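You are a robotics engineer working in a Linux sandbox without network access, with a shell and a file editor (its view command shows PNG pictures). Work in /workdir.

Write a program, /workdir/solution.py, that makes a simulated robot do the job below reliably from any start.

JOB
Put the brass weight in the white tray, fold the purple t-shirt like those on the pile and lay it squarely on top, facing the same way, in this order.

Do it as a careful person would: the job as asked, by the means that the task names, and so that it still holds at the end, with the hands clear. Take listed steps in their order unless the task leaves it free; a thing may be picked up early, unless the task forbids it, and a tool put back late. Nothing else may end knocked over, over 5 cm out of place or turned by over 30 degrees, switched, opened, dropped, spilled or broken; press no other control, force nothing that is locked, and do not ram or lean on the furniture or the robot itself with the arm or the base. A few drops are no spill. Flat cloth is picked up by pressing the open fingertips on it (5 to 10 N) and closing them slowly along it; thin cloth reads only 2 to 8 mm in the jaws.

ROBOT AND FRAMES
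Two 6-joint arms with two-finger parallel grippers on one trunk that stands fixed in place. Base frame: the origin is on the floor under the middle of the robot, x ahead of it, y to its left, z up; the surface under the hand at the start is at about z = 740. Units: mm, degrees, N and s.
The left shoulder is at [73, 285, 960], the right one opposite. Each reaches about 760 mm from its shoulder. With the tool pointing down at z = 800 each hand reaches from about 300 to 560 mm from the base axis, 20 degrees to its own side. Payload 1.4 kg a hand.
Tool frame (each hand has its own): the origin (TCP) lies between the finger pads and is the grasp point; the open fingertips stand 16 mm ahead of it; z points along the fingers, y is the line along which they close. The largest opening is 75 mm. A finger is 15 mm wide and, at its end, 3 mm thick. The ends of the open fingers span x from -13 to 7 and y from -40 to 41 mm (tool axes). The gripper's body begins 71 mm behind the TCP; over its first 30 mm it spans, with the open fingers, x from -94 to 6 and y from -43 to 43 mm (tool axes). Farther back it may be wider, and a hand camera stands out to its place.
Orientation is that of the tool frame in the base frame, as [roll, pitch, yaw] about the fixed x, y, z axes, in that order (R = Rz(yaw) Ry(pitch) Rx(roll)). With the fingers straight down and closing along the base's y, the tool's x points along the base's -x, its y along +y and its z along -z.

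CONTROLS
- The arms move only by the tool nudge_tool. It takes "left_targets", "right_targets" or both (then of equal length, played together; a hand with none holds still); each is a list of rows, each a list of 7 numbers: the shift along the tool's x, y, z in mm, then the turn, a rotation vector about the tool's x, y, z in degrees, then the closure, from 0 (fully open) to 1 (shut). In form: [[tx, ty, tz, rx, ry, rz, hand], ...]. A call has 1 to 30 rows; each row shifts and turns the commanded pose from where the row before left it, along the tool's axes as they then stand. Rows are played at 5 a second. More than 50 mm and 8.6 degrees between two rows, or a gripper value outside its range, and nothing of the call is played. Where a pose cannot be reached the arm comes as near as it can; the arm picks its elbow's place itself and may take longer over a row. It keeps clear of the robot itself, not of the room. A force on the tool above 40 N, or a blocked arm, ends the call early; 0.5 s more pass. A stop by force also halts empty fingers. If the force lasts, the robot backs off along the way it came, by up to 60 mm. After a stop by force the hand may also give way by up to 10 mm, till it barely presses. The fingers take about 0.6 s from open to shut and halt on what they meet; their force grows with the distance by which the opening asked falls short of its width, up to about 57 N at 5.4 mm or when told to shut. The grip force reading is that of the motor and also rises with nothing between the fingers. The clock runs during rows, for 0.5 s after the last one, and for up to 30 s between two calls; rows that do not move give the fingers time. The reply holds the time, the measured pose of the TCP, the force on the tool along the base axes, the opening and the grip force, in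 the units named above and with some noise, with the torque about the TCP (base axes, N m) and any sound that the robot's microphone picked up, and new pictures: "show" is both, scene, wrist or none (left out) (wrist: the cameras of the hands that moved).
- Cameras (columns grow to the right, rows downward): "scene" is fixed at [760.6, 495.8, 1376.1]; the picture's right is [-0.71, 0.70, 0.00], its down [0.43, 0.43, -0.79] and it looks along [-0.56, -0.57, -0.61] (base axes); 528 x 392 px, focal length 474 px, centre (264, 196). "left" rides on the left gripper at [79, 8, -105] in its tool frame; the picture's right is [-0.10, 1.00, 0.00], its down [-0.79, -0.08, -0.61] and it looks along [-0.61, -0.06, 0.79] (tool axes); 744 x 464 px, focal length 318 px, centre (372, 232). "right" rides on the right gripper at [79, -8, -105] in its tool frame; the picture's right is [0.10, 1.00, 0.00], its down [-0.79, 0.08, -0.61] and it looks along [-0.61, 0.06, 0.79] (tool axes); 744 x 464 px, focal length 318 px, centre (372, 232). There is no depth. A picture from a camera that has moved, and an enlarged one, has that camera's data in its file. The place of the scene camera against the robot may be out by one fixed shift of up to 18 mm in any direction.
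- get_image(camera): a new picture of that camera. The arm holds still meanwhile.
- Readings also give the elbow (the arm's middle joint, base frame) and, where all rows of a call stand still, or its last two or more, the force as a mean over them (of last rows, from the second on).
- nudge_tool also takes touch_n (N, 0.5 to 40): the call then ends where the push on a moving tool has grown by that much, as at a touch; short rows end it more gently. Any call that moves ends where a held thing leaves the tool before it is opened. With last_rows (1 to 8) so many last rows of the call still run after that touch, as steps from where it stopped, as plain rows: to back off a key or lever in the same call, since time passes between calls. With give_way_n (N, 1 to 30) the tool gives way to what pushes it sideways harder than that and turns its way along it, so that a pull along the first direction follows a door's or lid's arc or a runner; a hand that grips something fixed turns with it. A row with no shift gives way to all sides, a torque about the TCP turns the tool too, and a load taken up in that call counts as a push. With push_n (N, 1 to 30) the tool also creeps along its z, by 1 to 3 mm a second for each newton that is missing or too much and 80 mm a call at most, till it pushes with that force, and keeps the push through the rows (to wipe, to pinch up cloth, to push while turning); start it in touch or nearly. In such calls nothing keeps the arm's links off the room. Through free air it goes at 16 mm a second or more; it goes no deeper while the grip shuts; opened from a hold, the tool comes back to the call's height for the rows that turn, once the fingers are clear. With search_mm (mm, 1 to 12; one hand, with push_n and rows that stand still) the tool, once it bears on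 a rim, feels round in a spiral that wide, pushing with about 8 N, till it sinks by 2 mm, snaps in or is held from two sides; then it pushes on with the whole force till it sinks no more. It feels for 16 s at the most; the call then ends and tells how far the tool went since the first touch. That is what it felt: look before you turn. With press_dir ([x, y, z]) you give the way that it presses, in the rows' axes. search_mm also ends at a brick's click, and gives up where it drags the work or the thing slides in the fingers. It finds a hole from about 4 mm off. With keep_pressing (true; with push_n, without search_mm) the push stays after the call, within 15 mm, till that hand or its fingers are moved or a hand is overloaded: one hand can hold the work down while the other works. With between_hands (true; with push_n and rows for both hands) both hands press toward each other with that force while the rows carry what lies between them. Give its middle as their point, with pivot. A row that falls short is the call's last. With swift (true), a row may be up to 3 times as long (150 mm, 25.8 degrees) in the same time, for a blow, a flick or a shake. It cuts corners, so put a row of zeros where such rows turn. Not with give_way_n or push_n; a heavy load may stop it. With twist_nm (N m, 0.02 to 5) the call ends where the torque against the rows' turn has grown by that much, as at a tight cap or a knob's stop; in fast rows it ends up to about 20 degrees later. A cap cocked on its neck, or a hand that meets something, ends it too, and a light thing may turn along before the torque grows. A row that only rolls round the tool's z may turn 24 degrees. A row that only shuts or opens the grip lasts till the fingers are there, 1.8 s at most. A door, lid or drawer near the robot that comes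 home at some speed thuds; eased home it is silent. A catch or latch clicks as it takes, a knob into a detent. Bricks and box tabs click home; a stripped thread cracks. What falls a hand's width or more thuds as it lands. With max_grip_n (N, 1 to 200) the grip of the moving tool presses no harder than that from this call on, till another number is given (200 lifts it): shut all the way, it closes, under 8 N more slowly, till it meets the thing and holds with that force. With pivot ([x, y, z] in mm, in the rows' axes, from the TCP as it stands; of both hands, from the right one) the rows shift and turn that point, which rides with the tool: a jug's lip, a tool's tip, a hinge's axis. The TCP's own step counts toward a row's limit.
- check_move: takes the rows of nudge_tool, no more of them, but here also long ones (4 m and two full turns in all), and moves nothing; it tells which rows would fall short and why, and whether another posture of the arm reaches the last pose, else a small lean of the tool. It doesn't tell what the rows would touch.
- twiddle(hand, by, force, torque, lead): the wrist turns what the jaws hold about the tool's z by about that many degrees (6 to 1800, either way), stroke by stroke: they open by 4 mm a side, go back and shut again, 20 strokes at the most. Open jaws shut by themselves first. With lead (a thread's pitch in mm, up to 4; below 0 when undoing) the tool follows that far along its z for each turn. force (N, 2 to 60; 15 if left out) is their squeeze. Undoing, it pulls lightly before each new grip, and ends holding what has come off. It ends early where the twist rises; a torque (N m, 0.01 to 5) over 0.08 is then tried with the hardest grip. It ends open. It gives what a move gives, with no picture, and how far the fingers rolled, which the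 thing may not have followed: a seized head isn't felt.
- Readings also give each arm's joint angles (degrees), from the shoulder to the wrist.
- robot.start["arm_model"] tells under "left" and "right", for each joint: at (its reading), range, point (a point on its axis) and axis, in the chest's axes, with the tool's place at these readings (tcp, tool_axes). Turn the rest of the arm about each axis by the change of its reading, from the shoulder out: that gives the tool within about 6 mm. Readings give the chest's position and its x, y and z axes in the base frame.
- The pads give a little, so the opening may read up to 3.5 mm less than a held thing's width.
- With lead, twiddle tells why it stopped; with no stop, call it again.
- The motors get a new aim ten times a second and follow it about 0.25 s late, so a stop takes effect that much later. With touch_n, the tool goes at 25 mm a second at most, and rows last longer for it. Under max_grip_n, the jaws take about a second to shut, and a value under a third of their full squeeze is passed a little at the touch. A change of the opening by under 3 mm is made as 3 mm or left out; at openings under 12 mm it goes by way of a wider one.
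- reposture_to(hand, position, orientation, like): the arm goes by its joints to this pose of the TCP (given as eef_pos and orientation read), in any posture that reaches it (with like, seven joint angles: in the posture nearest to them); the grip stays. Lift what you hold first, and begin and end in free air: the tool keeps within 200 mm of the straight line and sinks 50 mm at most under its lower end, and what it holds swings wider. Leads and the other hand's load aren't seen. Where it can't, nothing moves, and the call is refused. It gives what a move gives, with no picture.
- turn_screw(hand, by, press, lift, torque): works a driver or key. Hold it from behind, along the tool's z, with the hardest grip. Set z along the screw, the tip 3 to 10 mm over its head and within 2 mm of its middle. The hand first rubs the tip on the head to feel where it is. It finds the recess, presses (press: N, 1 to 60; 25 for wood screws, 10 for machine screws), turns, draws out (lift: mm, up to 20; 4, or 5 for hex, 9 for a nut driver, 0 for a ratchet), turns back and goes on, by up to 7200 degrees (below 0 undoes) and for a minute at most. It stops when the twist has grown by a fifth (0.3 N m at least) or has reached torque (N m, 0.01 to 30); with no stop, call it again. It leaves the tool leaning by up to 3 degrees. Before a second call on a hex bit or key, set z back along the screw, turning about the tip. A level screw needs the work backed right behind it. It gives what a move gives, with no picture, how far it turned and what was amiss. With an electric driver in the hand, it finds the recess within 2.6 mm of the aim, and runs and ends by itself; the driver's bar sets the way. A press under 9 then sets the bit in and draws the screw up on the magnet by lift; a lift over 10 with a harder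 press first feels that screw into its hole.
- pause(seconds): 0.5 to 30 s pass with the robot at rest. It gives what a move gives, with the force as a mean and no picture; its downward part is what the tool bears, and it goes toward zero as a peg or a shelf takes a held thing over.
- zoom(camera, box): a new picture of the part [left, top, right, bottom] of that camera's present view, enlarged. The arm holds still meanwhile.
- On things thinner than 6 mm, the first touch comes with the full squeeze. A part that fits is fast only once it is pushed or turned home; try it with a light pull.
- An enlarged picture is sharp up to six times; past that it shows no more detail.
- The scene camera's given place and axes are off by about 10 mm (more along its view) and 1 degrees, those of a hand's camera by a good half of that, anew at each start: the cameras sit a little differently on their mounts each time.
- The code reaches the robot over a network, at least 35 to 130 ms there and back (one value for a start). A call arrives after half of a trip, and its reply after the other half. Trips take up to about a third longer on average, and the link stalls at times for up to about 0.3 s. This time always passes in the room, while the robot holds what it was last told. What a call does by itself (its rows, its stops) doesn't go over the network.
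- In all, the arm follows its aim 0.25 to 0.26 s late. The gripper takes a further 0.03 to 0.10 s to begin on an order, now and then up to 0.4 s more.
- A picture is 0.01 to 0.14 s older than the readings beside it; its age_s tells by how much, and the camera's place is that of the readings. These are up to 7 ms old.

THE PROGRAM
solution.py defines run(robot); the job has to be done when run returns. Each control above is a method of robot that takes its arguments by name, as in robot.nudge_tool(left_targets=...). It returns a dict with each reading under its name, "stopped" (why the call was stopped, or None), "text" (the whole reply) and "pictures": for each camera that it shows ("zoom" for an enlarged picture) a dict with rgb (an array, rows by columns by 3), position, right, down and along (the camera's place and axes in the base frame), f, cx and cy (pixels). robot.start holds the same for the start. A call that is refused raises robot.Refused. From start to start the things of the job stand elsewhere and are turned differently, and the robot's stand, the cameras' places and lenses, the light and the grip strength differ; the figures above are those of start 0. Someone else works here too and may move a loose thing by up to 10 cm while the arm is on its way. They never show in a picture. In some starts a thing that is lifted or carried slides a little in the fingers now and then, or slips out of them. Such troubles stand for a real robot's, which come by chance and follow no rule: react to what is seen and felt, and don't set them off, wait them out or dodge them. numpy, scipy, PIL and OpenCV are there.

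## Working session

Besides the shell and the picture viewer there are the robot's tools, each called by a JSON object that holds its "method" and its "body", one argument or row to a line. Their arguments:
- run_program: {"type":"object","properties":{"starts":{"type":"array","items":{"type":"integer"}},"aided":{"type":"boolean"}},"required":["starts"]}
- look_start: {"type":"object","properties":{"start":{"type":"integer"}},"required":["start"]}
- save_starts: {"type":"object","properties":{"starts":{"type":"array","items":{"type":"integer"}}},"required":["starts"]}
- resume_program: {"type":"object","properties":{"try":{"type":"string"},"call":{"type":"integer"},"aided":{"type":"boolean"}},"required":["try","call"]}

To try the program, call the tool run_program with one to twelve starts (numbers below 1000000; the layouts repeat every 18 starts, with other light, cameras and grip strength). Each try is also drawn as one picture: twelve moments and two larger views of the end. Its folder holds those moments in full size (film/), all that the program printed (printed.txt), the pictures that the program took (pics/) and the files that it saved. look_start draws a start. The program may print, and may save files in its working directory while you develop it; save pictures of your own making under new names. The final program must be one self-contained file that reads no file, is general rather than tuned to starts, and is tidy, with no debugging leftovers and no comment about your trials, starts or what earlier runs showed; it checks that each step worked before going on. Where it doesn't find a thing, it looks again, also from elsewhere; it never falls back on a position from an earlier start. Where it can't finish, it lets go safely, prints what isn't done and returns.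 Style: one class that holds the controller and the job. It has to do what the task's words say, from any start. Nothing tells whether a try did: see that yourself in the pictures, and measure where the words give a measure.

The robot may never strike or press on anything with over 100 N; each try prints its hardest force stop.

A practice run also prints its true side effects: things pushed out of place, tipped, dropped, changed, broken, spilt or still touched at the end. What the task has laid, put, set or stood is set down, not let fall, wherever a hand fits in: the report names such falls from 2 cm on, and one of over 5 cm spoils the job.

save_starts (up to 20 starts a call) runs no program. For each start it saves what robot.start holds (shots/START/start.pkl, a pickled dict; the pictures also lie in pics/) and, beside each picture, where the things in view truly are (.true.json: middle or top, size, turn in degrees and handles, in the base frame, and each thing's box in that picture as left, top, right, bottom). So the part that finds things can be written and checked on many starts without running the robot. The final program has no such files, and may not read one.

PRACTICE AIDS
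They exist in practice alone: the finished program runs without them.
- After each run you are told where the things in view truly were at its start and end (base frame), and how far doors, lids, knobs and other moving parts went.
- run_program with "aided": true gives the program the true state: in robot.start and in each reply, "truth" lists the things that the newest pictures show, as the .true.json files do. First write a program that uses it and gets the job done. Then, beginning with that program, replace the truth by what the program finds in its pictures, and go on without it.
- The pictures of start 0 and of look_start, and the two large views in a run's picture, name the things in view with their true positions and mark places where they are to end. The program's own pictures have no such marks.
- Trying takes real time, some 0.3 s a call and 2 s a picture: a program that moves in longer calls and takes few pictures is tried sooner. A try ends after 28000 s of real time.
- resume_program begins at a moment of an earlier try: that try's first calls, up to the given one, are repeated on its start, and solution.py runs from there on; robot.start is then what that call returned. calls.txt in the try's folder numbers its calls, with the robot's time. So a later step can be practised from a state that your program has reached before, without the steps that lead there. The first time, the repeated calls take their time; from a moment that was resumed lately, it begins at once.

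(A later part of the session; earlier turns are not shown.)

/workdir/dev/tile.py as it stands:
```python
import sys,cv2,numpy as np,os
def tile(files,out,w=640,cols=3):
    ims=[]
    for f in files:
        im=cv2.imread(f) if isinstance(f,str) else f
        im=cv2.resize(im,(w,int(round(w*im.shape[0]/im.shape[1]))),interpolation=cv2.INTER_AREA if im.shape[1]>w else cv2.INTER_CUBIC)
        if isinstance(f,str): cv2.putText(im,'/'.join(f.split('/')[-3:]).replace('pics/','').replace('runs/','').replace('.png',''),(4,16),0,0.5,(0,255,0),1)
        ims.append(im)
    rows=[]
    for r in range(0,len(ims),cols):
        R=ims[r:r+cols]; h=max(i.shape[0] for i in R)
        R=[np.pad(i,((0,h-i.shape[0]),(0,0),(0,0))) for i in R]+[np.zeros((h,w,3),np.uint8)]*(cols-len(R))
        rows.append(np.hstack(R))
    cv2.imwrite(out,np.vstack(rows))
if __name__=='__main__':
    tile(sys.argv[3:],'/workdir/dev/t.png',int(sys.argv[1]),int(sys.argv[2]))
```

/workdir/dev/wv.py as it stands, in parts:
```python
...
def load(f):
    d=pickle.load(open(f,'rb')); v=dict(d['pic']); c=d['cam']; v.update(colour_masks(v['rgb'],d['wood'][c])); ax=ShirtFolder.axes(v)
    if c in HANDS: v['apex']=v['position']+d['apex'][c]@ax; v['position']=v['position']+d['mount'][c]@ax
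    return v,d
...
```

```bash
cd /workdir; sed -n 430,900p dev/job.py
```

```text
    # Seeing

    @staticmethod
    def axes(picture):
        return np.array([picture["right"], picture["down"], picture["along"]])

    def look(self, camera):
        view = dict(self.robot.get_image(camera=camera)["pictures"][camera])
        view.update(colour_masks(view["rgb"], self.wood[camera]))
        if camera in HANDS:
            view["apex"] = view["position"] + self.apex_seen[camera] @ self.axes(view)
            view["position"] = view["position"] + self.mount_error[camera] @ self.axes(view)
        return view

    def calibrate_cameras(self):
        """Find how each hand camera sits on its mount from where it sees the open fingertips."""
        self.set_opening(HANDS, 75)
        wide = {hand: self.look(hand) for hand in HANDS}
        self.set_opening(HANDS, 14)
        for hand, view in wide.items():
            change = tints(self.look(hand)["rgb"]) - tints(view["rgb"])
            change = change[..., 2] + np.maximum(change[..., :2].max(-1), 0)
            dark = ~(view["cloth"] | view["ground"] | view["white"] | view["brass"])
            change = (change - np.median(change)) * dark
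            ends = view["apex"] + np.outer([-39, 39], self.measured(hand)[1][:, 1])
            seen = []
            for u, v in project(view, ends).astype(int):
                part = np.s_[v - 45:v + 70, u - 50:u + 50]
                bared = change[part] > max(0.2, 0.25 * np.percentile(change[part], 95))
                bared = cv2.morphologyEx(bared.astype(np.uint8), cv2.MORPH_CLOSE, np.ones((15, 1), np.uint8))
                count, labels, stats, _ = cv2.connectedComponentsWithStats(bared * dark[part])
                if count > 1:
                    rows, columns = np.nonzero(labels == 1 + stats[1:, cv2.CC_STAT_AREA].argmax())
                    seen.append([u - 49.5 + columns[rows <= rows.min() + 1].mean(), v - 44.5 + rows.min()])
            if len(seen) == 2:
                fit = least_squares(lambda error: (project(view, ends - error @ self.axes(view)) - seen).ravel(),
                                    np.zeros(3))
                if abs(fit.fun).max() < 5 and np.linalg.norm(fit.x) < 30:
                    self.mount_error[hand] = fit.x

    def views(self, hand, around):
        """Views of the table: as the cameras stand, and then from several places above a point."""
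        yield from map(self.look, (hand, "scene"))
        for shift in ((-40, 0), (-40, 130), (-40, -130), (90, 0)):
            spot = np.array([around[0] + shift[0], around[1] + shift[1], TABLE + 230])
            self.travel({hand: [(spot, pointing_down(heading(spot - ARM_BASE[hand]) / 2), 75)]})
            yield from map(self.look, (hand, "scene"))

    def find(self, name, see, views):
        for view in views:
            found = see(view)
            if found is not None:
                return found
        raise RuntimeError(f"the {name} was not found")

    @staticmethod
    def see_shape(view, shape, yaws, near=None):
        pose, score = rough_pose(view, shape, yaws, near)
        view["score"] = score  #DEV
        return fine_pose(view, shape, pose)[0] if score > 0.5 else None

    def see_pile(self, view):
        yaws = range(-40, 41, 10) if self.pile is None else self.pile[2] + np.array([-8, 0, 8])
        return self.see_shape(view, PILE, yaws, self.pile)

    def see_shirt(self, view):
        return self.see_shape(view, SHIRT, range(-48, 33, 8))

    @staticmethod
    def see_tray(view):
        trays = [(area, middle) for middle, width, length, area, ground
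                 in patches(view, grown(~grown(~view["white"], 1), 1), TRAY_FLOOR + 10, 3)
                 if 65 < width < 125 and 90 < length < 150 and area > 4500 and ground > 0.5]
        return max(trays, key=lambda tray: tray[0])[1] if trays else None

    def see_weight(self, view, floor=TABLE):
        """About the point on which the weight stands, which may be on the pile."""
        found = [(area, middle) for middle, width, length, area, _ in patches(view, view["brass"], floor + 12, 3)
                 if 22 < width < 65 and length < 95 and area > 500]
        if not found:
            return None
        middle = max(found, key=lambda weight: weight[0])[1]
        raised = on_plane(view, project(view, middle), PILE_TOP + 8)
        return (raised if (abs(within(self.pile, raised) - [PILE_MIDDLE, 0]) < [108, 88]).all() else middle) - 12 * Z

    @staticmethod
    def size_up_weight(view, spot):
        """Where the weight stands as the hand has to reach for it: its foot's width tells the true distance."""
        rows, columns = np.nonzero(grown(~grown(~view["brass"], 1), 1))
        points = on_plane(view, np.c_[columns, rows] + 0.5, spot[2])
        rays = points[np.linalg.norm(points - spot, axis=1) < 42] - view["position"]
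        axes = about_z(heading(spot - view["position"]))
        ahead, aside, down = (rays @ axes).T
        depth = -down[0] + np.clip(10 - down[0] * (WEIGHT_FOOT / np.ptp(aside) - 1), -22, 6)
        rim = np.array([ahead.min(), (aside.min() + aside.max()) / 2, down[0]]) * depth / -down[0]
        return view["position"] + axes @ (rim + 20 * X)

    # The weight

    def grasp_weight(self, hand, spot, beyond):
        """Come down over the weight, following it if it has moved, and take it by its knob."""
        height = 130
        for _ in range(6):
            rotation = self.stance(hand, spot + 20 * Z, heading(spot - ARM_BASE[hand]), 8)
            if rotation is None:
                return False
            self.travel({hand: [(spot + height * Z, rotation, 60), (spot + 62 * Z,)]})
            view = self.look(hand)
            seen = self.see_weight(view)
            if seen is None:
                return False
            seen = self.size_up_weight(view, seen)
            shift, spot = np.linalg.norm(seen - spot), seen
            self.note('weight', spot, shift)  #DEV
            height = 80 if shift < 35 else 110
            if shift < 10:
                break
        goal = spot + (self.aim[hand][0] - self.measured(hand)[0] + (4 - beyond) * rotation[:, 0]) * FLAT
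        if not self.move({hand: [(goal + 50 * Z,), (goal + 12 * Z,)]}, speed=80):
            return False
        self.set_opening([hand], 0)
        return 8 < self.width(hand) < 48

    def carry_weight(self, hand, spot):
        """Carry the weight over the pile's height to above a point."""
        tip, rotation, _ = self.aim[hand]
        swing = about_z(heading(spot - ARM_BASE[hand]) - heading(tip - ARM_BASE[hand]))
        height = (PILE_TOP + 55) * Z
        return self.move({hand: [(tip * FLAT + height,), (spot * FLAT + height, swing @ rotation)]}) and self.holds(hand)

    def set_weight_down(self, hand, spot):
        lag = (self.aim[hand][0] - self.measured(hand)[0]) * FLAT
        if self.move({hand: [(spot + lag / 2 + 50 * Z,)]}, speed=120):
            self.move({hand: [(spot + lag / 2 + 9 * Z,)]}, speed=50)
        self.set_opening([hand], max(38, self.width(hand) + 12))

    def rise(self, hand, opening=None):
        tip = self.aim[hand][0]
        self.move({hand: [(None, None, opening), (tip * FLAT + max(tip[2], TABLE + 140) * Z,)]})

    def put_weight_in_tray(self):
        beside_pile = place(self.pile, PILE_MIDDLE - 60, 150, TABLE)
        for beyond in (0, 0, -6, 6, 0, -6, 6, 0):
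            tray = self.find("tray", self.see_tray, self.views(LEFT, beside_pile))
            spot = self.find("weight", self.see_weight, self.views(LEFT, (380, 0)))
            if np.linalg.norm((spot - tray) * FLAT) < 42:
                return
            hand = LEFT if self.stance(LEFT, spot + 20 * Z, heading(spot - ARM_BASE[LEFT])) is not None else RIGHT
            goal = tray if hand == LEFT else place(self.pile, PILE_MIDDLE - 60, -165, TABLE)
            if self.grasp_weight(hand, spot, beyond) and self.carry_weight(hand, goal):
                if hand == LEFT:
                    goal = self.find("tray", self.see_tray, map(self.look, (hand, "scene"))) * FLAT + TRAY_FLOOR * Z
                self.set_weight_down(hand, goal)
                self.rise(hand)
            else:
                self.rise(hand, 60)
            if hand == RIGHT:
                self.park(RIGHT)
            else:
                view = self.look(hand)
                tray, spot = self.see_tray(view), self.see_weight(view, TRAY_FLOOR)
                if tray is not None and spot is not None and np.linalg.norm((spot - tray) * FLAT) < 42:
                    return
        raise RuntimeError("the weight could not be put in the tray")

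    def park(self, *hands):
        self.travel({hand: [(np.array([330, 380 * SIDE[hand] - 70, TABLE + 200]), pointing_down(0), 75)]
                     for hand in hands})

    # The shirt

    def press(self, points, opening):
        """Lift the open fingertips a little and press them on the cloth at these points."""
        for _ in range(2):
            ways = {hand: [(self.aim[hand][0] * FLAT + (TABLE + 50) * Z, None, opening), (None,)]
                    + [(point * FLAT + (TABLE + z) * Z,) for z in (50, 32, 20, 11, 3, -3, -9)]
                    for hand, point in points.items()}
            if self.move(ways, speed=100):
                return
        raise RuntimeError("the fingers met something above the cloth")

    def pinch(self, grips, opening, tolerance, least):
        """Pinch up the cloth. grips gives each hand's point, rotation and gauge, which tells from a view
        how the pressed fingertips have to shift."""
        if any(rotation is None for _, rotation, _ in grips.values()):
            raise RuntimeError("the shirt is out of reach")
        self.travel({hand: [(point + 90 * Z, rotation, opening), (point + 45 * Z,)]
                     for hand, (point, rotation, _) in grips.items()})
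        points = {hand: grip[0].copy() for hand, grip in grips.items()}
        for hand, (_, _, gauge) in grips.items():
            view = self.look(hand)
            points[hand] += gauge(dict(view, apex=view["apex"] * FLAT + (TABLE + 10) * Z), 0)
        for attempt in range(4):
            unsure = dict(points)
            for _ in range(4):
                self.press(unsure, opening)
                shifts = {hand: grips[hand][2](self.look(hand), attempt) for hand in unsure}
                unsure = {hand: points[hand] + 0.9 * shift for hand, shift in shifts.items()
                          if tolerance < np.linalg.norm(shift) < 70}
                if not unsure:
                    break
                points.update(unsure)
            # A slight bob makes each step of the closing last one row.
            openings = [*np.arange(opening - 6, 11.9, -6), 0, 0, 0]
            self.move({hand: [(self.aim[hand][0] - 0.3 * (i % 2) * Z, None, width)
                              for i, width in enumerate(openings, 1)] for hand in points})
            points = {hand: point for hand, point in points.items() if self.thickness(hand) < least / (1 + attempt // 2)}
            if not points:
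                return
            self.move({hand: [(self.aim[hand][0] + 22 * Z,), (None, None, opening)] for hand in points})
        raise RuntimeError("the cloth could not be pinched up")

    def thickness(self, hand):
        """The thickness of the cloth in the jaws, with the pads' give added."""
        return self.width(hand) + self.readings[hand + "_grip_force"] / 40 if self.holds(hand) else 0.0

    def pinch_hem(self, shirt, yaw):
        """Pinch the hem with the left hand; gives the point of the shirt that is held."""
        outward = about_z(shirt[2]) @ -X
        inset = 10 + 16 * abs(np.sin(np.radians(yaw - shirt[2])))
        taken = np.array([inset, P['uh']])

        def gauge(view, attempt):
            seen = edge_beyond(view, outward)
            self.note('hem', seen)  #DEV
            if seen is None:
                return np.zeros(3)
            taken[0] = seen
            return (seen - inset - 4 * attempt) * outward

        point = place(shirt, *taken, TABLE)
        self.pinch({LEFT: (point, self.stance(LEFT, point, yaw), gauge)}, P['op1'], 7, 2.8)
        return taken

    def pinch_shoulder(self, shirt, yaw):
        """Pinch the shoulder with the right hand; gives the point of the shirt that is held."""
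        taken = np.array([412.0, P['us']])

        def gauge(view, attempt):
            seen, _ = fine_pose(view, SHIRT, shirt, 130, touching=True)
            if seen is None:
                return np.zeros(3)
            taken[:] = within(seen, view["apex"])
            self.note('shoulder', taken, view["fit"])  #DEV
            return (place(seen, 412 - 4 * attempt, P['us'], 0) - view["apex"]) * FLAT

        point = place(shirt, *taken, TABLE)
        self.pinch({RIGHT: (point, self.stance(RIGHT, point, yaw, freedom=10), gauge)}, P['op1'], 5, 2.8)
        return taken

    def find_shirt(self):
        """Find the spread shirt from above its hem, and draw the hem closer if the left hand can't reach it."""
        shirt = self.find("shirt", self.see_shirt, self.views(RIGHT, (380, -300)))
        for _ in range(4):
            corner = place(shirt, 40, 135, TABLE)
            yaw = heading(corner - ARM_BASE[LEFT])
            self.travel({LEFT: [(np.array([320, 0, TABLE + 150]), pointing_down(yaw, 10), 14), (corner + 110 * Z,)]})
            shirt = self.find("shirt", self.see_shirt, map(self.look, (LEFT, "scene", RIGHT)))
            hem = place(shirt, 28, P['uh'] - 12, TABLE)
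            if self.stance(LEFT, hem, heading(hem - ARM_BASE[LEFT])) is not None:
                return shirt
            corner = place(shirt, 25, 135, TABLE)
            rotation = self.stance(LEFT, corner, yaw)
            if rotation is None:
                break
            self.travel({LEFT: [(corner + 30 * Z, rotation, 20)]})
            self.press({LEFT: corner}, 20)
            self.move({LEFT: [(self.aim[LEFT][0] + about_z(shirt[2]) @ [-8, 50, 0],)]}, speed=60)
            self.rise(LEFT)
        raise RuntimeError("the shirt is out of reach")

    def take_fold_line(self, shirt):
        """Take the hem with the left hand and the shoulder with the right.

        Gives for each hand the point of the shirt that it holds and its yaw against the shirt.
        """
        point = place(shirt, 25, P['uh'], TABLE)
        yaw = heading(point - ARM_BASE[LEFT])
        hem = self.pinch_hem(shirt, yaw)

        # Drawing the hem in brings the shoulder within the right hand's reach and makes room for that arm.
        hold = np.array([245, max(point[1] + 60, -150), TABLE + 90])
        swing = heading(place(shirt, 415, P['uh'], 0) - hold)
        self.travel({LEFT: [(point + 34 * Z,), (hold, turn(-50 * X) @ pointing_down(yaw + swing - shirt[2]))],
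                     RIGHT: [(None,), (np.array([450, -380, TABLE + 190]), pointing_down(10, 10), 14)]}, speed=150)
        drawn = self.find("shirt", self.see_shirt, map(self.look, (RIGHT, "scene")))
        point = place(drawn, 412, P['us'], TABLE)
        right_yaw = (drawn[2] + heading(point - ARM_BASE[RIGHT])) / 2
        self.travel({RIGHT: [(point + 90 * Z, pointing_down(right_yaw))]})
        closer, _ = fine_pose(self.look(RIGHT), SHIRT, drawn, 160)
        drawn = drawn if closer is None else closer
        shoulder = self.pinch_shoulder(drawn, right_yaw)
        return {LEFT: (hem, yaw - shirt[2]), RIGHT: (shoulder, right_yaw - drawn[2])}

    def fold_sides(self):
        """Fold the spread shirt into a strip beside the pile; gives about where the strip lies."""
        shirt = self.find_shirt()
        held = self.take_fold_line(shirt)
        pile_edge = min(place(self.pile, along, -117, 0)[1] for along in (226, 455))
        strip = np.array([np.clip(shirt[0] - 50, 260, 305), min(pile_edge, -45) - 90, 0.0])
        reach = {LEFT: held[LEFT][0][1] + P['hem_right'], RIGHT: held[RIGHT][0][1] + P['neck_right']}
        extra = {LEFT: P['el'], RIGHT: P['er']}

        def line(*stages):
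            """Waypoints by the share of the way back to the right fold, the added height and the lean."""
            ways = {hand: [] for hand in HANDS}
            for back, share, rise, lean in stages:
                for hand, ((along, across), yaw) in held.items():
                    tip = place(strip, along - P['slack'] * (hand == RIGHT), across - back * (reach[hand] + extra[hand]),
                                TABLE + 16 + share * (reach[hand] - 16) + rise)
                    if hand == LEFT:
                        rotation = turn(-lean * X) @ pointing_down(max(yaw, np.interp(lean, [0, 70], [yaw, -25])), 8)
                    else:
                        rotation = reachable(hand, tip, pointing_down(yaw, 0, 20 * back), 8)
                        tip[2] += max(0, TABLE + 38 - (tip + rotation @ (HAND_HULL[0, :3] - TIP))[2])
                    ways[hand].append((tip, rotation))
            return ways

        done = (self.move({LEFT: [(self.aim[LEFT][0] + 30 * Z,)], RIGHT: [(self.aim[RIGHT][0] + 110 * Z,)]})
                and self.move(line(*[(0, 1, 182, 55)] * 3)) and self.mark('top')
                and self.move(line((0.5, 1, 100, 66), (1, 1, 0, 68)), speed=150) and self.mark('rev')
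                and self.move(line(*[(part, part, 0, 30 + 38 * part) for part in (0.75, 0.5, 0.25, 0)]), speed=150))
        if not done:
            raise RuntimeError("the shirt slipped while its sides were folded")
        self.set_opening(HANDS, 30, 1)
        self.travel({LEFT: [(self.aim[LEFT][0] + [0, 30, 70],)], RIGHT: [(self.aim[RIGHT][0] + [0, 10, 70],)]})
        return strip

    def measure_strip(self, strip):
        """Look down on the strip and on the pile. Gives the strip's pose and its shape as it came out."""
        above_pile = place(self.pile, PILE_MIDDLE - 40, 0, PILE_TOP + 60)
        self.travel({LEFT: [(place(strip, 110, 170, TABLE + 200), pointing_down(-35, 20), 75),
                            (above_pile, pointing_down(self.pile[2] - 15))],
                     RIGHT: [(place(strip, 170, -110, TABLE + 220), pointing_down(15, 20), 75),
                             (place(strip, 75, -75, TABLE + 240), pointing_down(15, 0))]})
        self.mark('strip')
        seen = self.find("pile", self.see_pile, map(self.look, (LEFT, "scene")))
        self.note('pile', seen, self.pile)  #DEV
        yaw = self.pile[2] if abs(seen[2] - self.pile[2]) < 8 else seen[2]
        self.pile = np.r_[(place(seen, PILE_MIDDLE, 0, 0) - about_z(yaw) @ X * PILE_MIDDLE)[:2], yaw]
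        for camera in (RIGHT, "scene"):
            view = self.look(camera)
            pose, score = rough_pose(view, STRIP, range(-16, 17, 4), strip)
            pose, points = fine_pose(view, STRIP, pose)
            sides = [points[(abs(points[:, 0] - 215) < 195) & (abs(points[:, 1] - 88 * side) < 32)] for side in (1, -1)]
            self.note('strip', camera, score, view['fit'], [len(s) for s in sides])  #DEV
            if pose is not None and score > 0.5 and min(map(len, sides)) > 20:
                halves = []
                for sign, side in zip((1, -1), sides):
                    edge = least_squares(lambda line: np.polyval(line, side[:, 0]) - side[:, 1], [0, 88 * sign],
                                         loss="cauchy", f_scale=3).x
                    halves.append([(along, np.polyval(edge, along)) for along in (0, 432)]
                                  + [(along, sign * across) for along, across in NECK[1:]])
                self.note('edges', np.array([h[:2] for h in halves])[..., 1].ravel())  #DEV
                return pose, garment(halves[0], STRIP["rim_z"], STRIP["print_z"], halves[1])
        raise RuntimeError("the shirt's sides did not fold under")

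    def take_half_line(self, strip, shape):
        """Pinch both edges of the strip halfway along it, through both layers."""
        def gauge_for(outward):
            def gauge(view, attempt):
                ahead = about_z(strip[2]) @ X
                gap, inset = print_beyond(view, ahead, outward), edge_beyond(view, outward)
                along = 0 if gap is None else gap + P['half'] - 220
                across = 0 if inset is None else inset - P['inset'] - 2 * attempt
                self.note('half', 'L' if outward[1] > 0 else 'R', gap and round(gap, 1), inset)  #DEV
                return along * ahead + across * outward
            return gauge

        grips = {}
        for hand, ends, lean in ((LEFT, shape["outline"][:-3:-1], 22), (RIGHT, shape["outline"][:2], P["rlean"])):
            outward = about_z(strip[2]) @ Y * SIDE[hand]
            point = place(strip, P['half'], np.interp(P['half'], *ends.T), TABLE) - (P['inset'] + 4 * SIDE[hand]) * outward
            grips[hand] = point, self.stance(hand, point - 8 * outward, strip[2] - 85 * SIDE[hand], lean, 12), gauge_for(outward)
        self.pinch(grips, P['op2'], 6, 4.6)

    def lay_on_pile(self, strip):
        """Lift the strip by its half line, which folds it, and lay it on the pile from the collar backward."""
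        tips = {hand: self.measured(hand)[0] for hand in HANDS}
        rotations = {hand: about_z(-strip[2]) @ self.aim[hand][1] for hand in HANDS}
        middle = np.r_[(tips[LEFT] + tips[RIGHT])[:2] / 2, strip[2]]
        half_span = within(middle, tips[LEFT])[1] + P['pull'] / 2
        pile = np.r_[place(self.pile, PILE_MIDDLE, 0, 0)[:2], self.pile[2]]

        def pair(pose, *stages):
            return {hand: [(place(pose, along, half_span * SIDE[hand], z),
                            about_z(pose[2]) @ turn(-SIDE[hand] * P['roll'] * (z > 850) * X) @ rotations[hand])
                           for along, z in stages] for hand in HANDS}

        land = dict(J=[(100, 185), (-10, 110)], D=[(140, 180), (60, 140), (-20, 85)])[P['land']]
        done = (self.move(pair(middle, (0, TABLE + 120), (0, TABLE + 296)), speed=150) and self.mark('h2')
                and self.move(pair(pile, (P['over'], PILE_TOP + 255), *[(P['over'], PILE_TOP + 215)] * 3)) and self.mark('over')
                and self.move(pair(pile, *[(a, PILE_TOP + z) for a, z in land], (P['end'], PILE_TOP + 26)), speed=120))
        if not done:
            raise RuntimeError("the shirt slipped on its way to the pile")
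        self.set_opening(HANDS, 30, 1)
        back = about_z(pile[2]) @ -X
        self.travel({hand: [(tip - 25 * rotation[:, 2] + 10 * back,), (tip + [-20, 40 * SIDE[hand], 90],)]
                     for hand, (tip, rotation, _) in self.aim.items()})

    def check_pile(self):
        self.travel({LEFT: [(place(self.pile, 260, 150, PILE_TOP + 160), pointing_down(-30, 15), 75),
                            (place(self.pile, 290, 0, PILE_TOP + 190), pointing_down(self.pile[2], -10))],
                     RIGHT: [(place(self.pile, 260, -200, PILE_TOP + 160), pointing_down(40, 20), 75),
                             (np.array([330, -350, TABLE + 200]), pointing_down(0))]})
        self.mark('end')
        self.look(LEFT)

    def let_go(self):
        """Set down whatever is held and take the hands away."""

    def mark(self, tag):  #DEV
        return True  #DEV

    def note(self, *a):  #DEV
        pass  #DEV

    def work(self):
        self.calibrate_cameras()
        self.pile = self.find("pile", self.see_pile, self.views(LEFT, (400, 120)))
        self.park(RIGHT)
        self.put_weight_in_tray()
        strip, shape = self.measure_strip(self.fold_sides())
        self.take_half_line(strip, shape)
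        self.lay_on_pile(strip)
        self.check_pile()


def run(robot):
    ShirtFolder(robot).work()
```

```bash
cd /workdir; cat solution.py; cat dev/wrap.py; cat dev/ev.py; cat dev/crop.py; cat dev/wv.py; cat dev/tv.py; cat dev/ed.py; python dev/ev.py 016,017
```

```text
import sys; sys.path.insert(0,'/workdir/dev')
from wrap import runner
a=dict(inset=18); b=dict(inset=28,rlean=37); c=dict(inset=38,rlean=41)
run=runner({0:a,1:b,3:b,4:a,5:c,7:c,12:b,13:c,8:a,17:b},marks=('strip','over','end'))
import sys,os,pickle,traceback; sys.path.insert(0,'/workdir/dev')
import job
from job import *
from lib import startno,tolog,thing
import v2
class Dev(ShirtFolder):
    n=0; truth=None; marks=None
    def save(s,cam,tag,r):
        s.n+=1; os.makedirs('s',exist_ok=True); pic=r['pictures'][cam]; s.truth=r.get('truth')
        pickle.dump(dict(cam=cam,tag=tag,pic=pic,truth=s.truth,aim=dict(s.aim),wood=s.wood,mount=s.mount_error,apex=s.apex_seen,pile=s.pile,state={k:v for k,v in s.readings.items() if k.startswith(('left_','right_','time'))}),open(f's/{s.n:03d}_{cam}_{tag}.pkl','wb'))
        cv2.imwrite(f's/{s.n:03d}_{cam}_{tag}.png',pic['rgb'][:,:,::-1])
    def who(s):
        return [f.name for f in traceback.extract_stack() if f.filename.endswith('job.py') and f.name not in('move','travel','play','look','find','views','<dictcomp>','<genexpr>','set_opening')][-1]
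    def look(s,cam):
        rb=s.robot; me=s
        class R:
            def get_image(_,camera):
                r=rb.get_image(camera=camera); me.save(camera,me.who(),r); print('  look',me.n,camera); return r
        s.robot=R()
        try: return super().look(cam)
        finally: s.robot=rb
    def mark(s,tag):
        if s.marks is not None and tag not in s.marks: return True
        s.save('scene',tag,s.robot.get_image(camera='scene')); sh=thing(s.truth or [],'purple t-shirt')
        print('LOOK',tag,sh and {k:(np.array(v).astype(int).tolist() if k!='lies_open' else v) for k,v in sh[0].items() if k not in('name','box')})
        return True
    def note(s,*a): print('NOTE',*a)
    def play(s,steps,**kw):
        g=min(v2.gap(*[st.get(h,s.aim[h]) for h in HANDS]) for st in steps[::-2])
        e=super().play(steps,**kw); r=s.readings
        print(f"{s.who():12s} t={r['time']:.0f} n={len(steps)} gap={g[0] if g[0]>25 else g}",*[f"| {h[0]} {s.measured(h)[0].round().astype(int)} d={(s.measured(h)[0]-steps[-1][h][0]).round().astype(int)} tilt={np.degrees(np.arccos(-s.measured(h)[1][2,2])):.0f} F={np.round(r[h+'_contact_force']).astype(int)} w={r[h+'_gripper_width']} g={r[h+'_grip_force']:.0f}" for h in steps[0]])
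        if e: print('ENDED',e,[l for l in r['text'].split('\n') if 'reach' in l])
        if 'thud' in r['text']: print('SOUND thud')
        return e
def runner(V=None,marks=None,job_=None):
    def run(robot):
        tolog(); v=(V or {}).get(startno(),{}); print(v); job.P.update(v)
        try:
            d=Dev(robot); d.marks=marks; (job_ or Dev.work)(d)
        except Exception: print('EXC',traceback.format_exc()[-900:])
    return run
import sys,glob,re; sys.path.insert(0,'/workdir/dev')
from lay import *
np.set_printoptions(legacy='1.25')
A=np.array; S=lambda a:str(np.round(a).astype(int).tolist()).replace(' ','')
def quad(C):
    C=A(C,float); C=C[np.argsort(C[:,0])]; return np.r_[C[:2][np.argsort(-C[:2,1])],C[2:][np.argsort(-C[2:,1])]]  # nearL nearR farL farR
for run in sys.argv[1].split(','):
  for d in sorted(glob.glob(f'/workdir/runs/{run}_start*'),key=lambda d:int(d.split('start')[-1])):
    k=int(d.split('start')[-1]); txt=open(d+'/log.txt').read(); print(run,k,f'L{k%18}',txt.split('\n')[0][:100], 'EXC '+txt.strip().split('\n')[-1] if 'EXC' in txt else '',re.findall('ENDED.{50}',txt) or '','thud'*('thud' in txt))
    pile=max(thing(layout(k%18),'folded purple t-shirt'),key=lambda o:o['centre'][2])
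    fs=glob.glob(d+'/s/*_end.pkl')
    if fs: pile=max(thing(pickle.load(open(fs[-1],'rb'))['truth'] or [],'folded purple t-shirt')+[pile],key=lambda o:o['centre'][2]+3*(o is not pile))
    get=lambda tag:[eval(m) for m in re.findall(r'LOOK %s (\{.*\})'%tag,txt)]
    for s in get('strip'):
        Q=quad(s['corners']); dd=Q[2]+Q[3]-Q[0]-Q[1]; yaw=np.degrees(np.arctan2(dd[1],dd[0])); f=lambda p:((A(p)-s['neck'])@rz(yaw))[...,:2]
        print(f"   strip yaw {yaw:.1f} len {-f(Q)[:2,0].mean():.0f} hem {S(f(Q)[:2,1])} sh {S(f(Q)[2:,1])} own {S(f(s['own_corners'])[:,1])} top {s['top_z']}",'us',re.findall(r'NOTE shoulder (\[.*?\])',txt)[-1:])
    for s in get('end'):
        f=lambda p:((A(p)-pile['centre'])@rz(pile['yaw']+90))[...,:2]; Q=quad(f(s['corners']))
        print(f"   END near {S(Q[:2])} far {S(Q[2:])} neck {S(f(s['neck']))} own {S(f(s['own_corners']))} top {s['top_z']}")
    h=re.findall(r'NOTE half (\w) (\S+) (\S+)',txt); print('   half',*[c+':'+' '.join(a+'/'+b for x,a,b in h if x==c) for c in 'LR'],'w',*[' '.join(re.findall(r'w=(\S+)',l))+';' for l in re.findall(r'\npinch .*g=[1-9].*',txt)])
import sys,glob; sys.path.insert(0,'/workdir/dev')
from lib import *
from tile import tile
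run,w,starts,tags=sys.argv[1],int(sys.argv[2]),sys.argv[3].split(),sys.argv[4].split()
ims=[]
for s in starts:
    for t in tags:
        f=sorted(glob.glob(f'/workdir/runs/{run}_start{s}*/s/*_{t}.pkl') if not os.path.exists(f'/workdir/runs/{run}_start{s}') else glob.glob(f'/workdir/runs/{run}_start{s}/s/*_{t}.pkl'))
        if not f: ims.append(np.zeros((w,w,3),np.uint8)); continue
        d=pickle.load(open(f[-1],'rb')); pic=d['pic']; sh=thing(d['truth'] or [],'purple t-shirt'); c=np.array(sh[0]['centre'] if sh else [450,0,800.])
        uv=project(pic,c); r=pic['f']*230/((c-pic['position'])@pic['along']); k=w/2/r
        im=cv2.warpAffine(pic['rgb'][:,:,::-1],np.array([[k,0,w/2-k*uv[0]],[0,k,w/2-k*uv[1]]]),(w,w),flags=cv2.INTER_CUBIC)
        im=(255*(im/255)**.7).astype(np.uint8); cv2.putText(im,f'{s} {t}',(4,16),0,.5,(0,255,0),1); ims.append(im)
tile(ims,'/workdir/dev/t.png',w,int(sys.argv[5]) if len(sys.argv)>5 else len(tags))
import sys,glob; sys.path.insert(0,'/workdir/dev')
from job import *
import pickle
from tile import tile
from lib import thing
np.set_printoptions(precision=1,suppress=True,linewidth=200,legacy='1.25')
def load(f):
    d=pickle.load(open(f,'rb')); v=dict(d['pic']); c=d['cam']; v.update(colour_masks(v['rgb'],d['wood'][c])); ax=ShirtFolder.axes(v)
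    if c in HANDS: v['apex']=v['position']+d['apex'][c]@ax; v['position']=v['position']+d['mount'][c]@ax
    return v,d
def get(run,s,n): return load(glob.glob(f'/workdir/runs/{run}_start{s}/s/{int(n):03d}_*.pkl')[0])
if __name__=='__main__':
    ims=[]
    for a in sys.argv[3:]:
        run,s,ns=a.split(':')
        for n in ns.split(','):
            v,d=get(run,s,n); im=v['rgb'][:,:,::-1].copy()
            for p in border(v['cloth'],v['ground'],5).astype(int)[::3]: im[p[1],p[0]]=(0,255,0)
            if 'apex' in v: cv2.circle(im,project(v,v['apex']).astype(int).tolist(),4,(0,0,255),-1)
            cv2.putText(im,f'{s}:{n} {d["mount"].get(d["cam"])}',(4,20),0,.7,(0,255,0),2); ims.append(im)
    tile(ims,'/workdir/dev/t.png',int(sys.argv[1]),int(sys.argv[2]))
import sys,glob; sys.path.insert(0,'/workdir/dev')
from lib import *
from tile import tile
# tv.py "run:start ..." "tags" z W cols
ims=[]; z=float(sys.argv[3]); hw,hl=(150,260) if z<770 else (170,170)
for rs in sys.argv[1].split():
    run,s=rs.split(':')
    for t in sys.argv[2].split():
        f=sorted(glob.glob(f'/workdir/runs/{run}_start{s}/s/*_{t}.pkl'))
        if not f: ims.append(np.zeros((2*hl,2*hw,3),np.uint8)); continue
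        d=pickle.load(open(f[-1],'rb')); sh=thing(d['truth'] or [],'purple t-shirt'); c=np.array(sh[0]['centre'] if sh else [450,0,800.]).round()
        im=topview(d['pic'],c[0]-hl,c[0]+hl,c[1]-hw,c[1]+hw,z)[:,:,::-1]
        im=(255*(im/255)**.7).astype(np.uint8).copy(); cv2.putText(im,f'{rs} {t}',(4,16),0,.5,(0,255,0),1)
        for k in(-95,95): im[::6,hw+k]=(0,255,0)
        ims.append(im)
n=int(sys.argv[4]); ims+=[ims[0]*0]*(-len(ims)%n)
cv2.imwrite('/workdir/dev/t.png',np.vstack([np.hstack(ims[i:i+n]) for i in range(0,len(ims),n)]))
class Ed:
    def __init__(s,f='/workdir/dev/job.py'): s.f=f; s.s=open(f).read()
    def r(s,a,b):
        assert s.s.count(a)==1,(s.s.count(a),a); s.s=s.s.replace(a,b)
    def between(s,a,b,new):
        assert s.s.count(a)==1,(s.s.count(a),a); i=s.s.index(a); j=s.s.index(b,i); s.s=s.s[:i]+new+s.s[j:]
    def save(s): open(s.f,'w').write(s.s); compile(s.s,s.f,'exec')
016 0 L0 {}   
   strip yaw 4.0 len 424 hem [79,-104] sh [76,-102] own [5,-62,33,-82] top 762 us ['[403.9 102.4]']
   END near [[-107,100],[-113,-91]] far [[83,118],[91,-90]] neck [99,10] own [[76,89],[64,-58],[26,14],[66,-12]] top 825
   half L:-14.1/None 7.4/None R:-18.8/19.0 2.2/19.5 4.9/18.5 w 2.7; 2.7; 6.1 7.2;
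016 1 L1 {}   
   strip yaw 6.6 len 425 hem [114,-76] sh [92,-54] own [33,-55,45,-56] top 770 us ['[410.   87.3]']
   END near [[-101,113],[-109,-82]] far [[96,125],[77,-101]] neck [115,13] own [[72,67],[61,-70],[47,-28],[83,14]] top 826
   half L:-22.4/28.0 1.8/24.0 9.6/20.0 7.7/20.0 7.8/16.0 R:-27.4/3.5 None/13.0 w 3.6; 3.1; 5.0 4.2;
016 3 L3 {}   
   strip yaw 1.9 len 418 hem [76,-100] sh [85,-110] own [-9,-64,15,-79] top 762 us ['[410.1  86.2]']
   END near [[-111,84],[-106,-100]] far [[92,120],[75,-114]] neck [102,-8] own [[77,35],[82,-50],[31,-17],[96,10]] top 825
   half L:-83.4/None None/-3.5 69.3/20.5 16.9/None 3.4/None R:-11.0/19.0 None/18.5 w 2.3; 2.6; 7.6 7.3;
016 4 L4 {}   
   strip yaw 2.8 len 417 hem [95,-92] sh [83,-81] own [14,-54,71,-48] top 769 us ['[413.4  83.9]']
   END near [[-154,74],[-91,-80]] far [[22,160],[97,-20]] neck [75,68] own [[32,128],[79,14],[-5,92],[41,31]] top 824
   half L:-22.8/None -68.1/None R:-23.4/11.5 -5.1/22.0 6.0/24.0 7.2/23.5 3.5/18.0 w 2.6; 3.3; 4.6 5.3;
016 5 L5 {} EXC RuntimeError: the cloth could not be pinched up  
   strip yaw -3.2 len 384 hem [103,-97] sh [44,-38] own [32,-86,23,59] top 784 us ['[363.4 -32.8]']
   half L:-12.8/20.5 None/31.0 -2.3/26.5 None/16.5 None/-1.0 None/18.0 None/18.0 None/16.5 None/21.0 R:None/10.0 None/31.5 None/28.5 None/25.5 None/24.0 w 2.6; 2.6; 0.0 5.7; 0.0; 0.0; 0.0;
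016 7 L7 {}   
   strip yaw 7.1 len 413 hem [94,-109] sh [75,-90] own [15,-90,44,-78] top 771 us ['[414.1  85.1]']
   END near [[-105,98],[-98,-85]] far [[83,142],[97,-75]] neck [111,24] own [[84,62],[56,-87],[47,-4],[98,30]] top 826
   half L:-29.4/27.0 -1.2/29.0 8.7/21.5 10.4/22.5 14.8/13.5 R:-23.2/4.0 -4.5/16.0 0.2/17.0 6.1/18.5 w 3.0; 3.2; 6.5 4.3;
016 12 L12 {}   
   strip yaw 3.1 len 416 hem [78,-98] sh [79,-99] own [-8,-61,42,-92] top 769 us ['[413.6  82.4]']
   END near [[-104,98],[-108,-66]] far [[93,123],[87,-106]] neck [111,29] own [[69,60],[88,-42],[70,1],[86,-10]] top 823
   half L:-27.8/-28.0 9.9/29.5 12.5/26.0 9.1/23.5 8.2/23.0 R:-15.5/26.0 None/25.0 None/16.0 w 3.2; 2.9; 5.2 5.2;
016 13 L13 {}   
   strip yaw 1.3 len 414 hem [82,-95] sh [77,-90] own [0,-48,51,-64] top 769 us ['[414.6  82.5]']
   END near [[-123,91],[-100,-85]] far [[74,129],[90,-74]] neck [96,26] own [[58,50],[58,-33],[30,-2],[74,10]] top 828
   half L:-21.6/-39.0 18.3/29.0 10.5/26.0 8.0/24.5 8.5/24.0 R:-14.9/37.5 6.0/21.0 13.8/17.0 9.9/14.5 7.2/10.5 w 2.4; 2.8; 8.0 6.4;
017 0 L0 {'inset': 18}   
   strip yaw 1.4 len 423 hem [89,-92] sh [86,-89] own [32,-44,54,-55] top 764 us ['[416.4  92.4]']
   END near [[-120,107],[-114,-81]] far [[91,116],[75,-105]] neck [104,-3] own [[57,92],[58,-65],[52,-48],[50,-3]] top 822
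   half L:-13.6/1.0 9.7/19.0 R:-8.7/32.0 -5.2/21.0 3.3/19.0 7.7/15.0 w 2.5; 3.2; 4.8 2.7; 5.1;
017 1 L1 {'inset': 28, 'rlean': 37}   
   strip yaw 3.5 len 415 hem [100,-92] sh [94,-86] own [33,-59,53,-46] top 772 us ['[407.6  92.7]']
   END near [[-108,116],[-124,-77]] far [[85,117],[68,-109]] neck [92,-24] own [[57,69],[60,-43],[23,1],[70,26]] top 823
   half L:-22.6/44.0 -0.2/32.0 4.2/30.0 R:-18.3/26.0 7.5/18.0 4.7/27.0 w 2.5; 2.8; 2.8; 5.0 6.4;
017 3 L3 {'inset': 28, 'rlean': 37}   
   strip yaw -2.2 len 413 hem [53,-80] sh [87,-114] own [-26,-3,20,-62] top 773 us ['[413.9  97.1]']
   END near [[-113,81],[-115,-90]] far [[100,56],[56,-132]] neck [101,-41] own [[50,4],[41,4],[29,2],[26,-64]] top 830
   half L:-14.3/-4.0 1.9/None R:-16.8/51.0 17.8/30.0 1.0/29.0 w 2.3; 2.0; 1.7; 2.6; 4.0 7.6;
017 4 L4 {'inset': 18}   
   strip yaw 2.5 len 418 hem [90,-85] sh [85,-80] own [24,-34,71,-59] top 769 us ['[415.4  94.6]']
   END near [[-98,93],[-120,-85]] far [[98,106],[98,-112]] neck [94,-66] own [[68,50],[72,-56],[50,12],[99,43]] top 828
   half L:-24.4/4.0 2.5/30.0 6.7/28.0 5.2/24.0 5.1/None R:-11.4/26.0 3.7/23.0 w 2.4; 2.6; 6.4 7.5;
017 5 L5 {'inset': 38, 'rlean': 41}   
   strip yaw 2.9 len 412 hem [125,-64] sh [94,-34] own [62,-34,102,-17] top 775 us ['[411.6  97.2]']
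   END near [[-120,102],[-100,-69]] far [[78,115],[108,-53]] neck [97,9] own [[71,107],[113,-35],[-20,107],[41,-20]] top 824
   half L:-12.6/39.0 6.2/40.0 R:-22.3/41.0 0.4/64.0 10.9/46.0 13.5/42.0 3.4/37.0 w 2.8; 1.6; 6.8 6.0;
017 7 L7 {'inset': 38, 'rlean': 41}   
   strip yaw 3.9 len 420 hem [104,-89] sh [96,-81] own [37,-48,63,-37] top 766 us ['[410.6  98.4]']
   END near [[-111,107],[-100,-87]] far [[79,127],[84,-95]] neck [99,-15] own [[70,105],[110,-47],[27,25],[75,44]] top 827
   half L:-18.1/51.0 0.2/44.0 4.0/41.0 R:-6.6/38.0 4.3/45.0 12.9/44.0 6.3/37.0 w 3.0; 2.7; 7.2 6.4;
017 8 L8 {'inset': 18}   
   strip yaw 0.6 len 408 hem [89,-84] sh [80,-75] own [21,-24,49,-77] top 773 us ['[415.5  92.7]']
   END near [[-117,73],[-112,-91]] far [[87,83],[65,-114]] neck [89,-7] own [[76,71],[61,-41],[43,14],[35,-71]] top 827
   half L:-20.0/-25.0 5.9/30.0 16.6/22.0 4.0/17.0 R:-12.4/36.0 0.5/11.0 6.9/10.0 5.4/16.0 w 4.1; 2.0; 7.0 7.0;
017 12 L12 {'inset': 28, 'rlean': 37}  ['ENDED stopped in row 6 (left hand): the held thing left'] 
   strip yaw 1.1 len 413 hem [99,-82] sh [97,-80] own [29,-35,77,-40] top 768 us ['[412.6  97.7]']
   END near [[-109,93],[-114,-85]] far [[85,105],[71,-118]] neck [101,-12] own [[74,86],[87,-36],[78,-4],[64,-4]] top 824
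   half L:-29.8/16.0 5.4/41.0 10.8/36.0 3.3/30.0 R:-15.5/29.0 None/28.0 w 2.3; 2.5; 6.5 7.6;
017 13 L13 {'inset': 38, 'rlean': 41}   
   strip yaw 1.8 len 408 hem [106,-89] sh [97,-80] own [44,-47,73,-47] top 773 us ['[414.6  95.8]']
   END near [[-116,79],[-101,-88]] far [[79,111],[103,-80]] neck [97,5] own [[64,51],[77,-34],[52,46],[56,-20]] top 826
   half L:-24.0/13.0 11.9/46.0 3.1/46.0 5.6/41.0 R:-20.5/45.0 -0.1/44.0 7.4/42.0 w 2.8; 2.8; 8.4 6.0;
017 17 L17 {'inset': 28, 'rlean': 37} EXC Refused: the controller broke the call off; the robot may have moved  
   strip yaw 1.4 len 406 hem [99,-76] sh [99,-76] own [33,-17,74,-45] top 770 us ['[414.1  96.8]']
   half L:-22.1/-13.0 0.2/34.0 4.0/33.0 R:-14.3/41.0 7.0/33.0 w 2.3; 2.7;
```

```bash
cd /workdir; python dev/crop.py 017 400 "0 1 7 8 12 13" "end check_pile" 4; python - <<'E'
import pickle,glob
f=sorted(glob.glob('/workdir/runs/017_start0/s/*_end.pkl'))[-1]
d=pickle.load(open(f,'rb'))
for o in d['truth']: print(o)
E
ls runs/017_start0 runs/017_start0/s; cat runs/017_start0/printed.txt | head
```

```text
{'name': 'brass weight', 'centre': [394.0, 244.0, 769.0], 'size': [40.0, 40.0, 34.0], 'yaw': 121.0, 'tilt': 0, 'foot_top_z': [752.0, 786.0]}
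{'name': 'white tray', 'top': [392.0, 241.0, 752.0], 'size': [74.0, 98.0], 'yaw': 90.0}
{'name': 'purple t-shirt', 'centre': [385.0, 82.0, 799.0], 'corners': [[282.0, 180.0, 808.0], [285.0, -8.0, 807.0], [473.0, -35.0, 793.0], [493.0, 185.0, 793.0]], 'top_z': 822.0, 'own_corners': [[459.0, 162.0, 793.0], [457.0, 5.0, 808.0], [451.0, 22.0, 803.0], [450.0, 67.0, 794.0]], 'lies_open': 0.34, 'neck': [504.0, 66.0, 791.0]}
{'name': 'folded purple t-shirt', 'centre': [400.0, 71.0, 779.0], 'size': [189.0, 229.0, 21.0], 'yaw': -91.0, 'tilt': 0, 'foot_top_z': [769.0, 790.0]}
{'name': 'folded purple t-shirt', 'centre': [398.0, 73.0, 758.0], 'size': [189.0, 229.0, 21.0], 'yaw': -91.0, 'tilt': 0, 'foot_top_z': [746.0, 770.0]}
{'name': 'shirt pile board', 'centre': [384.0, 123.0, 744.0], 'size': [340.0, 280.0, 8.0], 'yaw': -90.0, 'tilt': 0, 'foot_top_z': [740.0, 748.0]}
{'name': 'white tray', 'centre': [392.0, 241.0, 759.0], 'size': [85.0, 110.0, 22.0], 'yaw': -90.0, 'tilt': 0, 'foot_top_z': [748.0, 770.0]}
runs/017_start0:
calls.txt
film
film.png
log.txt
pics
printed.txt
s
solution.py

runs/017_start0/s:
001_left_calibrate_cameras.pkl
001_left_calibrate_cameras.png
002_right_calibrate_cameras.pkl
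002_right_calibrate_cameras.png
003_left_calibrate_cameras.pkl
003_left_calibrate_cameras.png
004_right_calibrate_cameras.pkl
004_right_calibrate_cameras.png
005_left_work.pkl
005_left_work.png
006_left_put_weight_in_tray.pkl
006_left_put_weight_in_tray.png
007_left_put_weight_in_tray.pkl
007_left_put_weight_in_tray.png
008_left_grasp_weight.pkl
008_left_grasp_weight.png
009_left_grasp_weight.pkl
009_left_grasp_weight.png
010_left_put_weight_in_tray.pkl
010_left_put_weight_in_tray.png
011_left_put_weight_in_tray.pkl
011_left_put_weight_in_tray.png
012_right_find_shirt.pkl
012_right_find_shirt.png
013_left_find_shirt.pkl
013_left_find_shirt.png
014_left_pinch.pkl
014_left_pinch.png
015_left_pinch.pkl
015_left_pinch.png
016_right_take_fold_line.pkl
016_right_take_fold_line.png
017_right_take_fold_line.pkl
017_right_take_fold_line.png
018_right_pinch.pkl
018_right_pinch.png
019_right_pinch.pkl
019_right_pinch.png
020_scene_strip.pkl
020_scene_strip.png
021_left_measure_strip.pkl
021_left_measure_strip.png
022_right_measure_strip.pkl
022_right_measure_strip.png
023_left_pinch.pkl
023_left_pinch.png
024_right_pinch.pkl
024_right_pinch.png
025_left_pinch.pkl
025_left_pinch.png
026_right_pinch.pkl
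026_right_pinch.png
027_right_pinch.pkl
027_right_pinch.png
028_right_pinch.pkl
028_right_pinch.png
029_scene_over.pkl
029_scene_over.png
030_scene_end.pkl
030_scene_end.png
031_left_check_pile.pkl
031_left_check_pile.png
```

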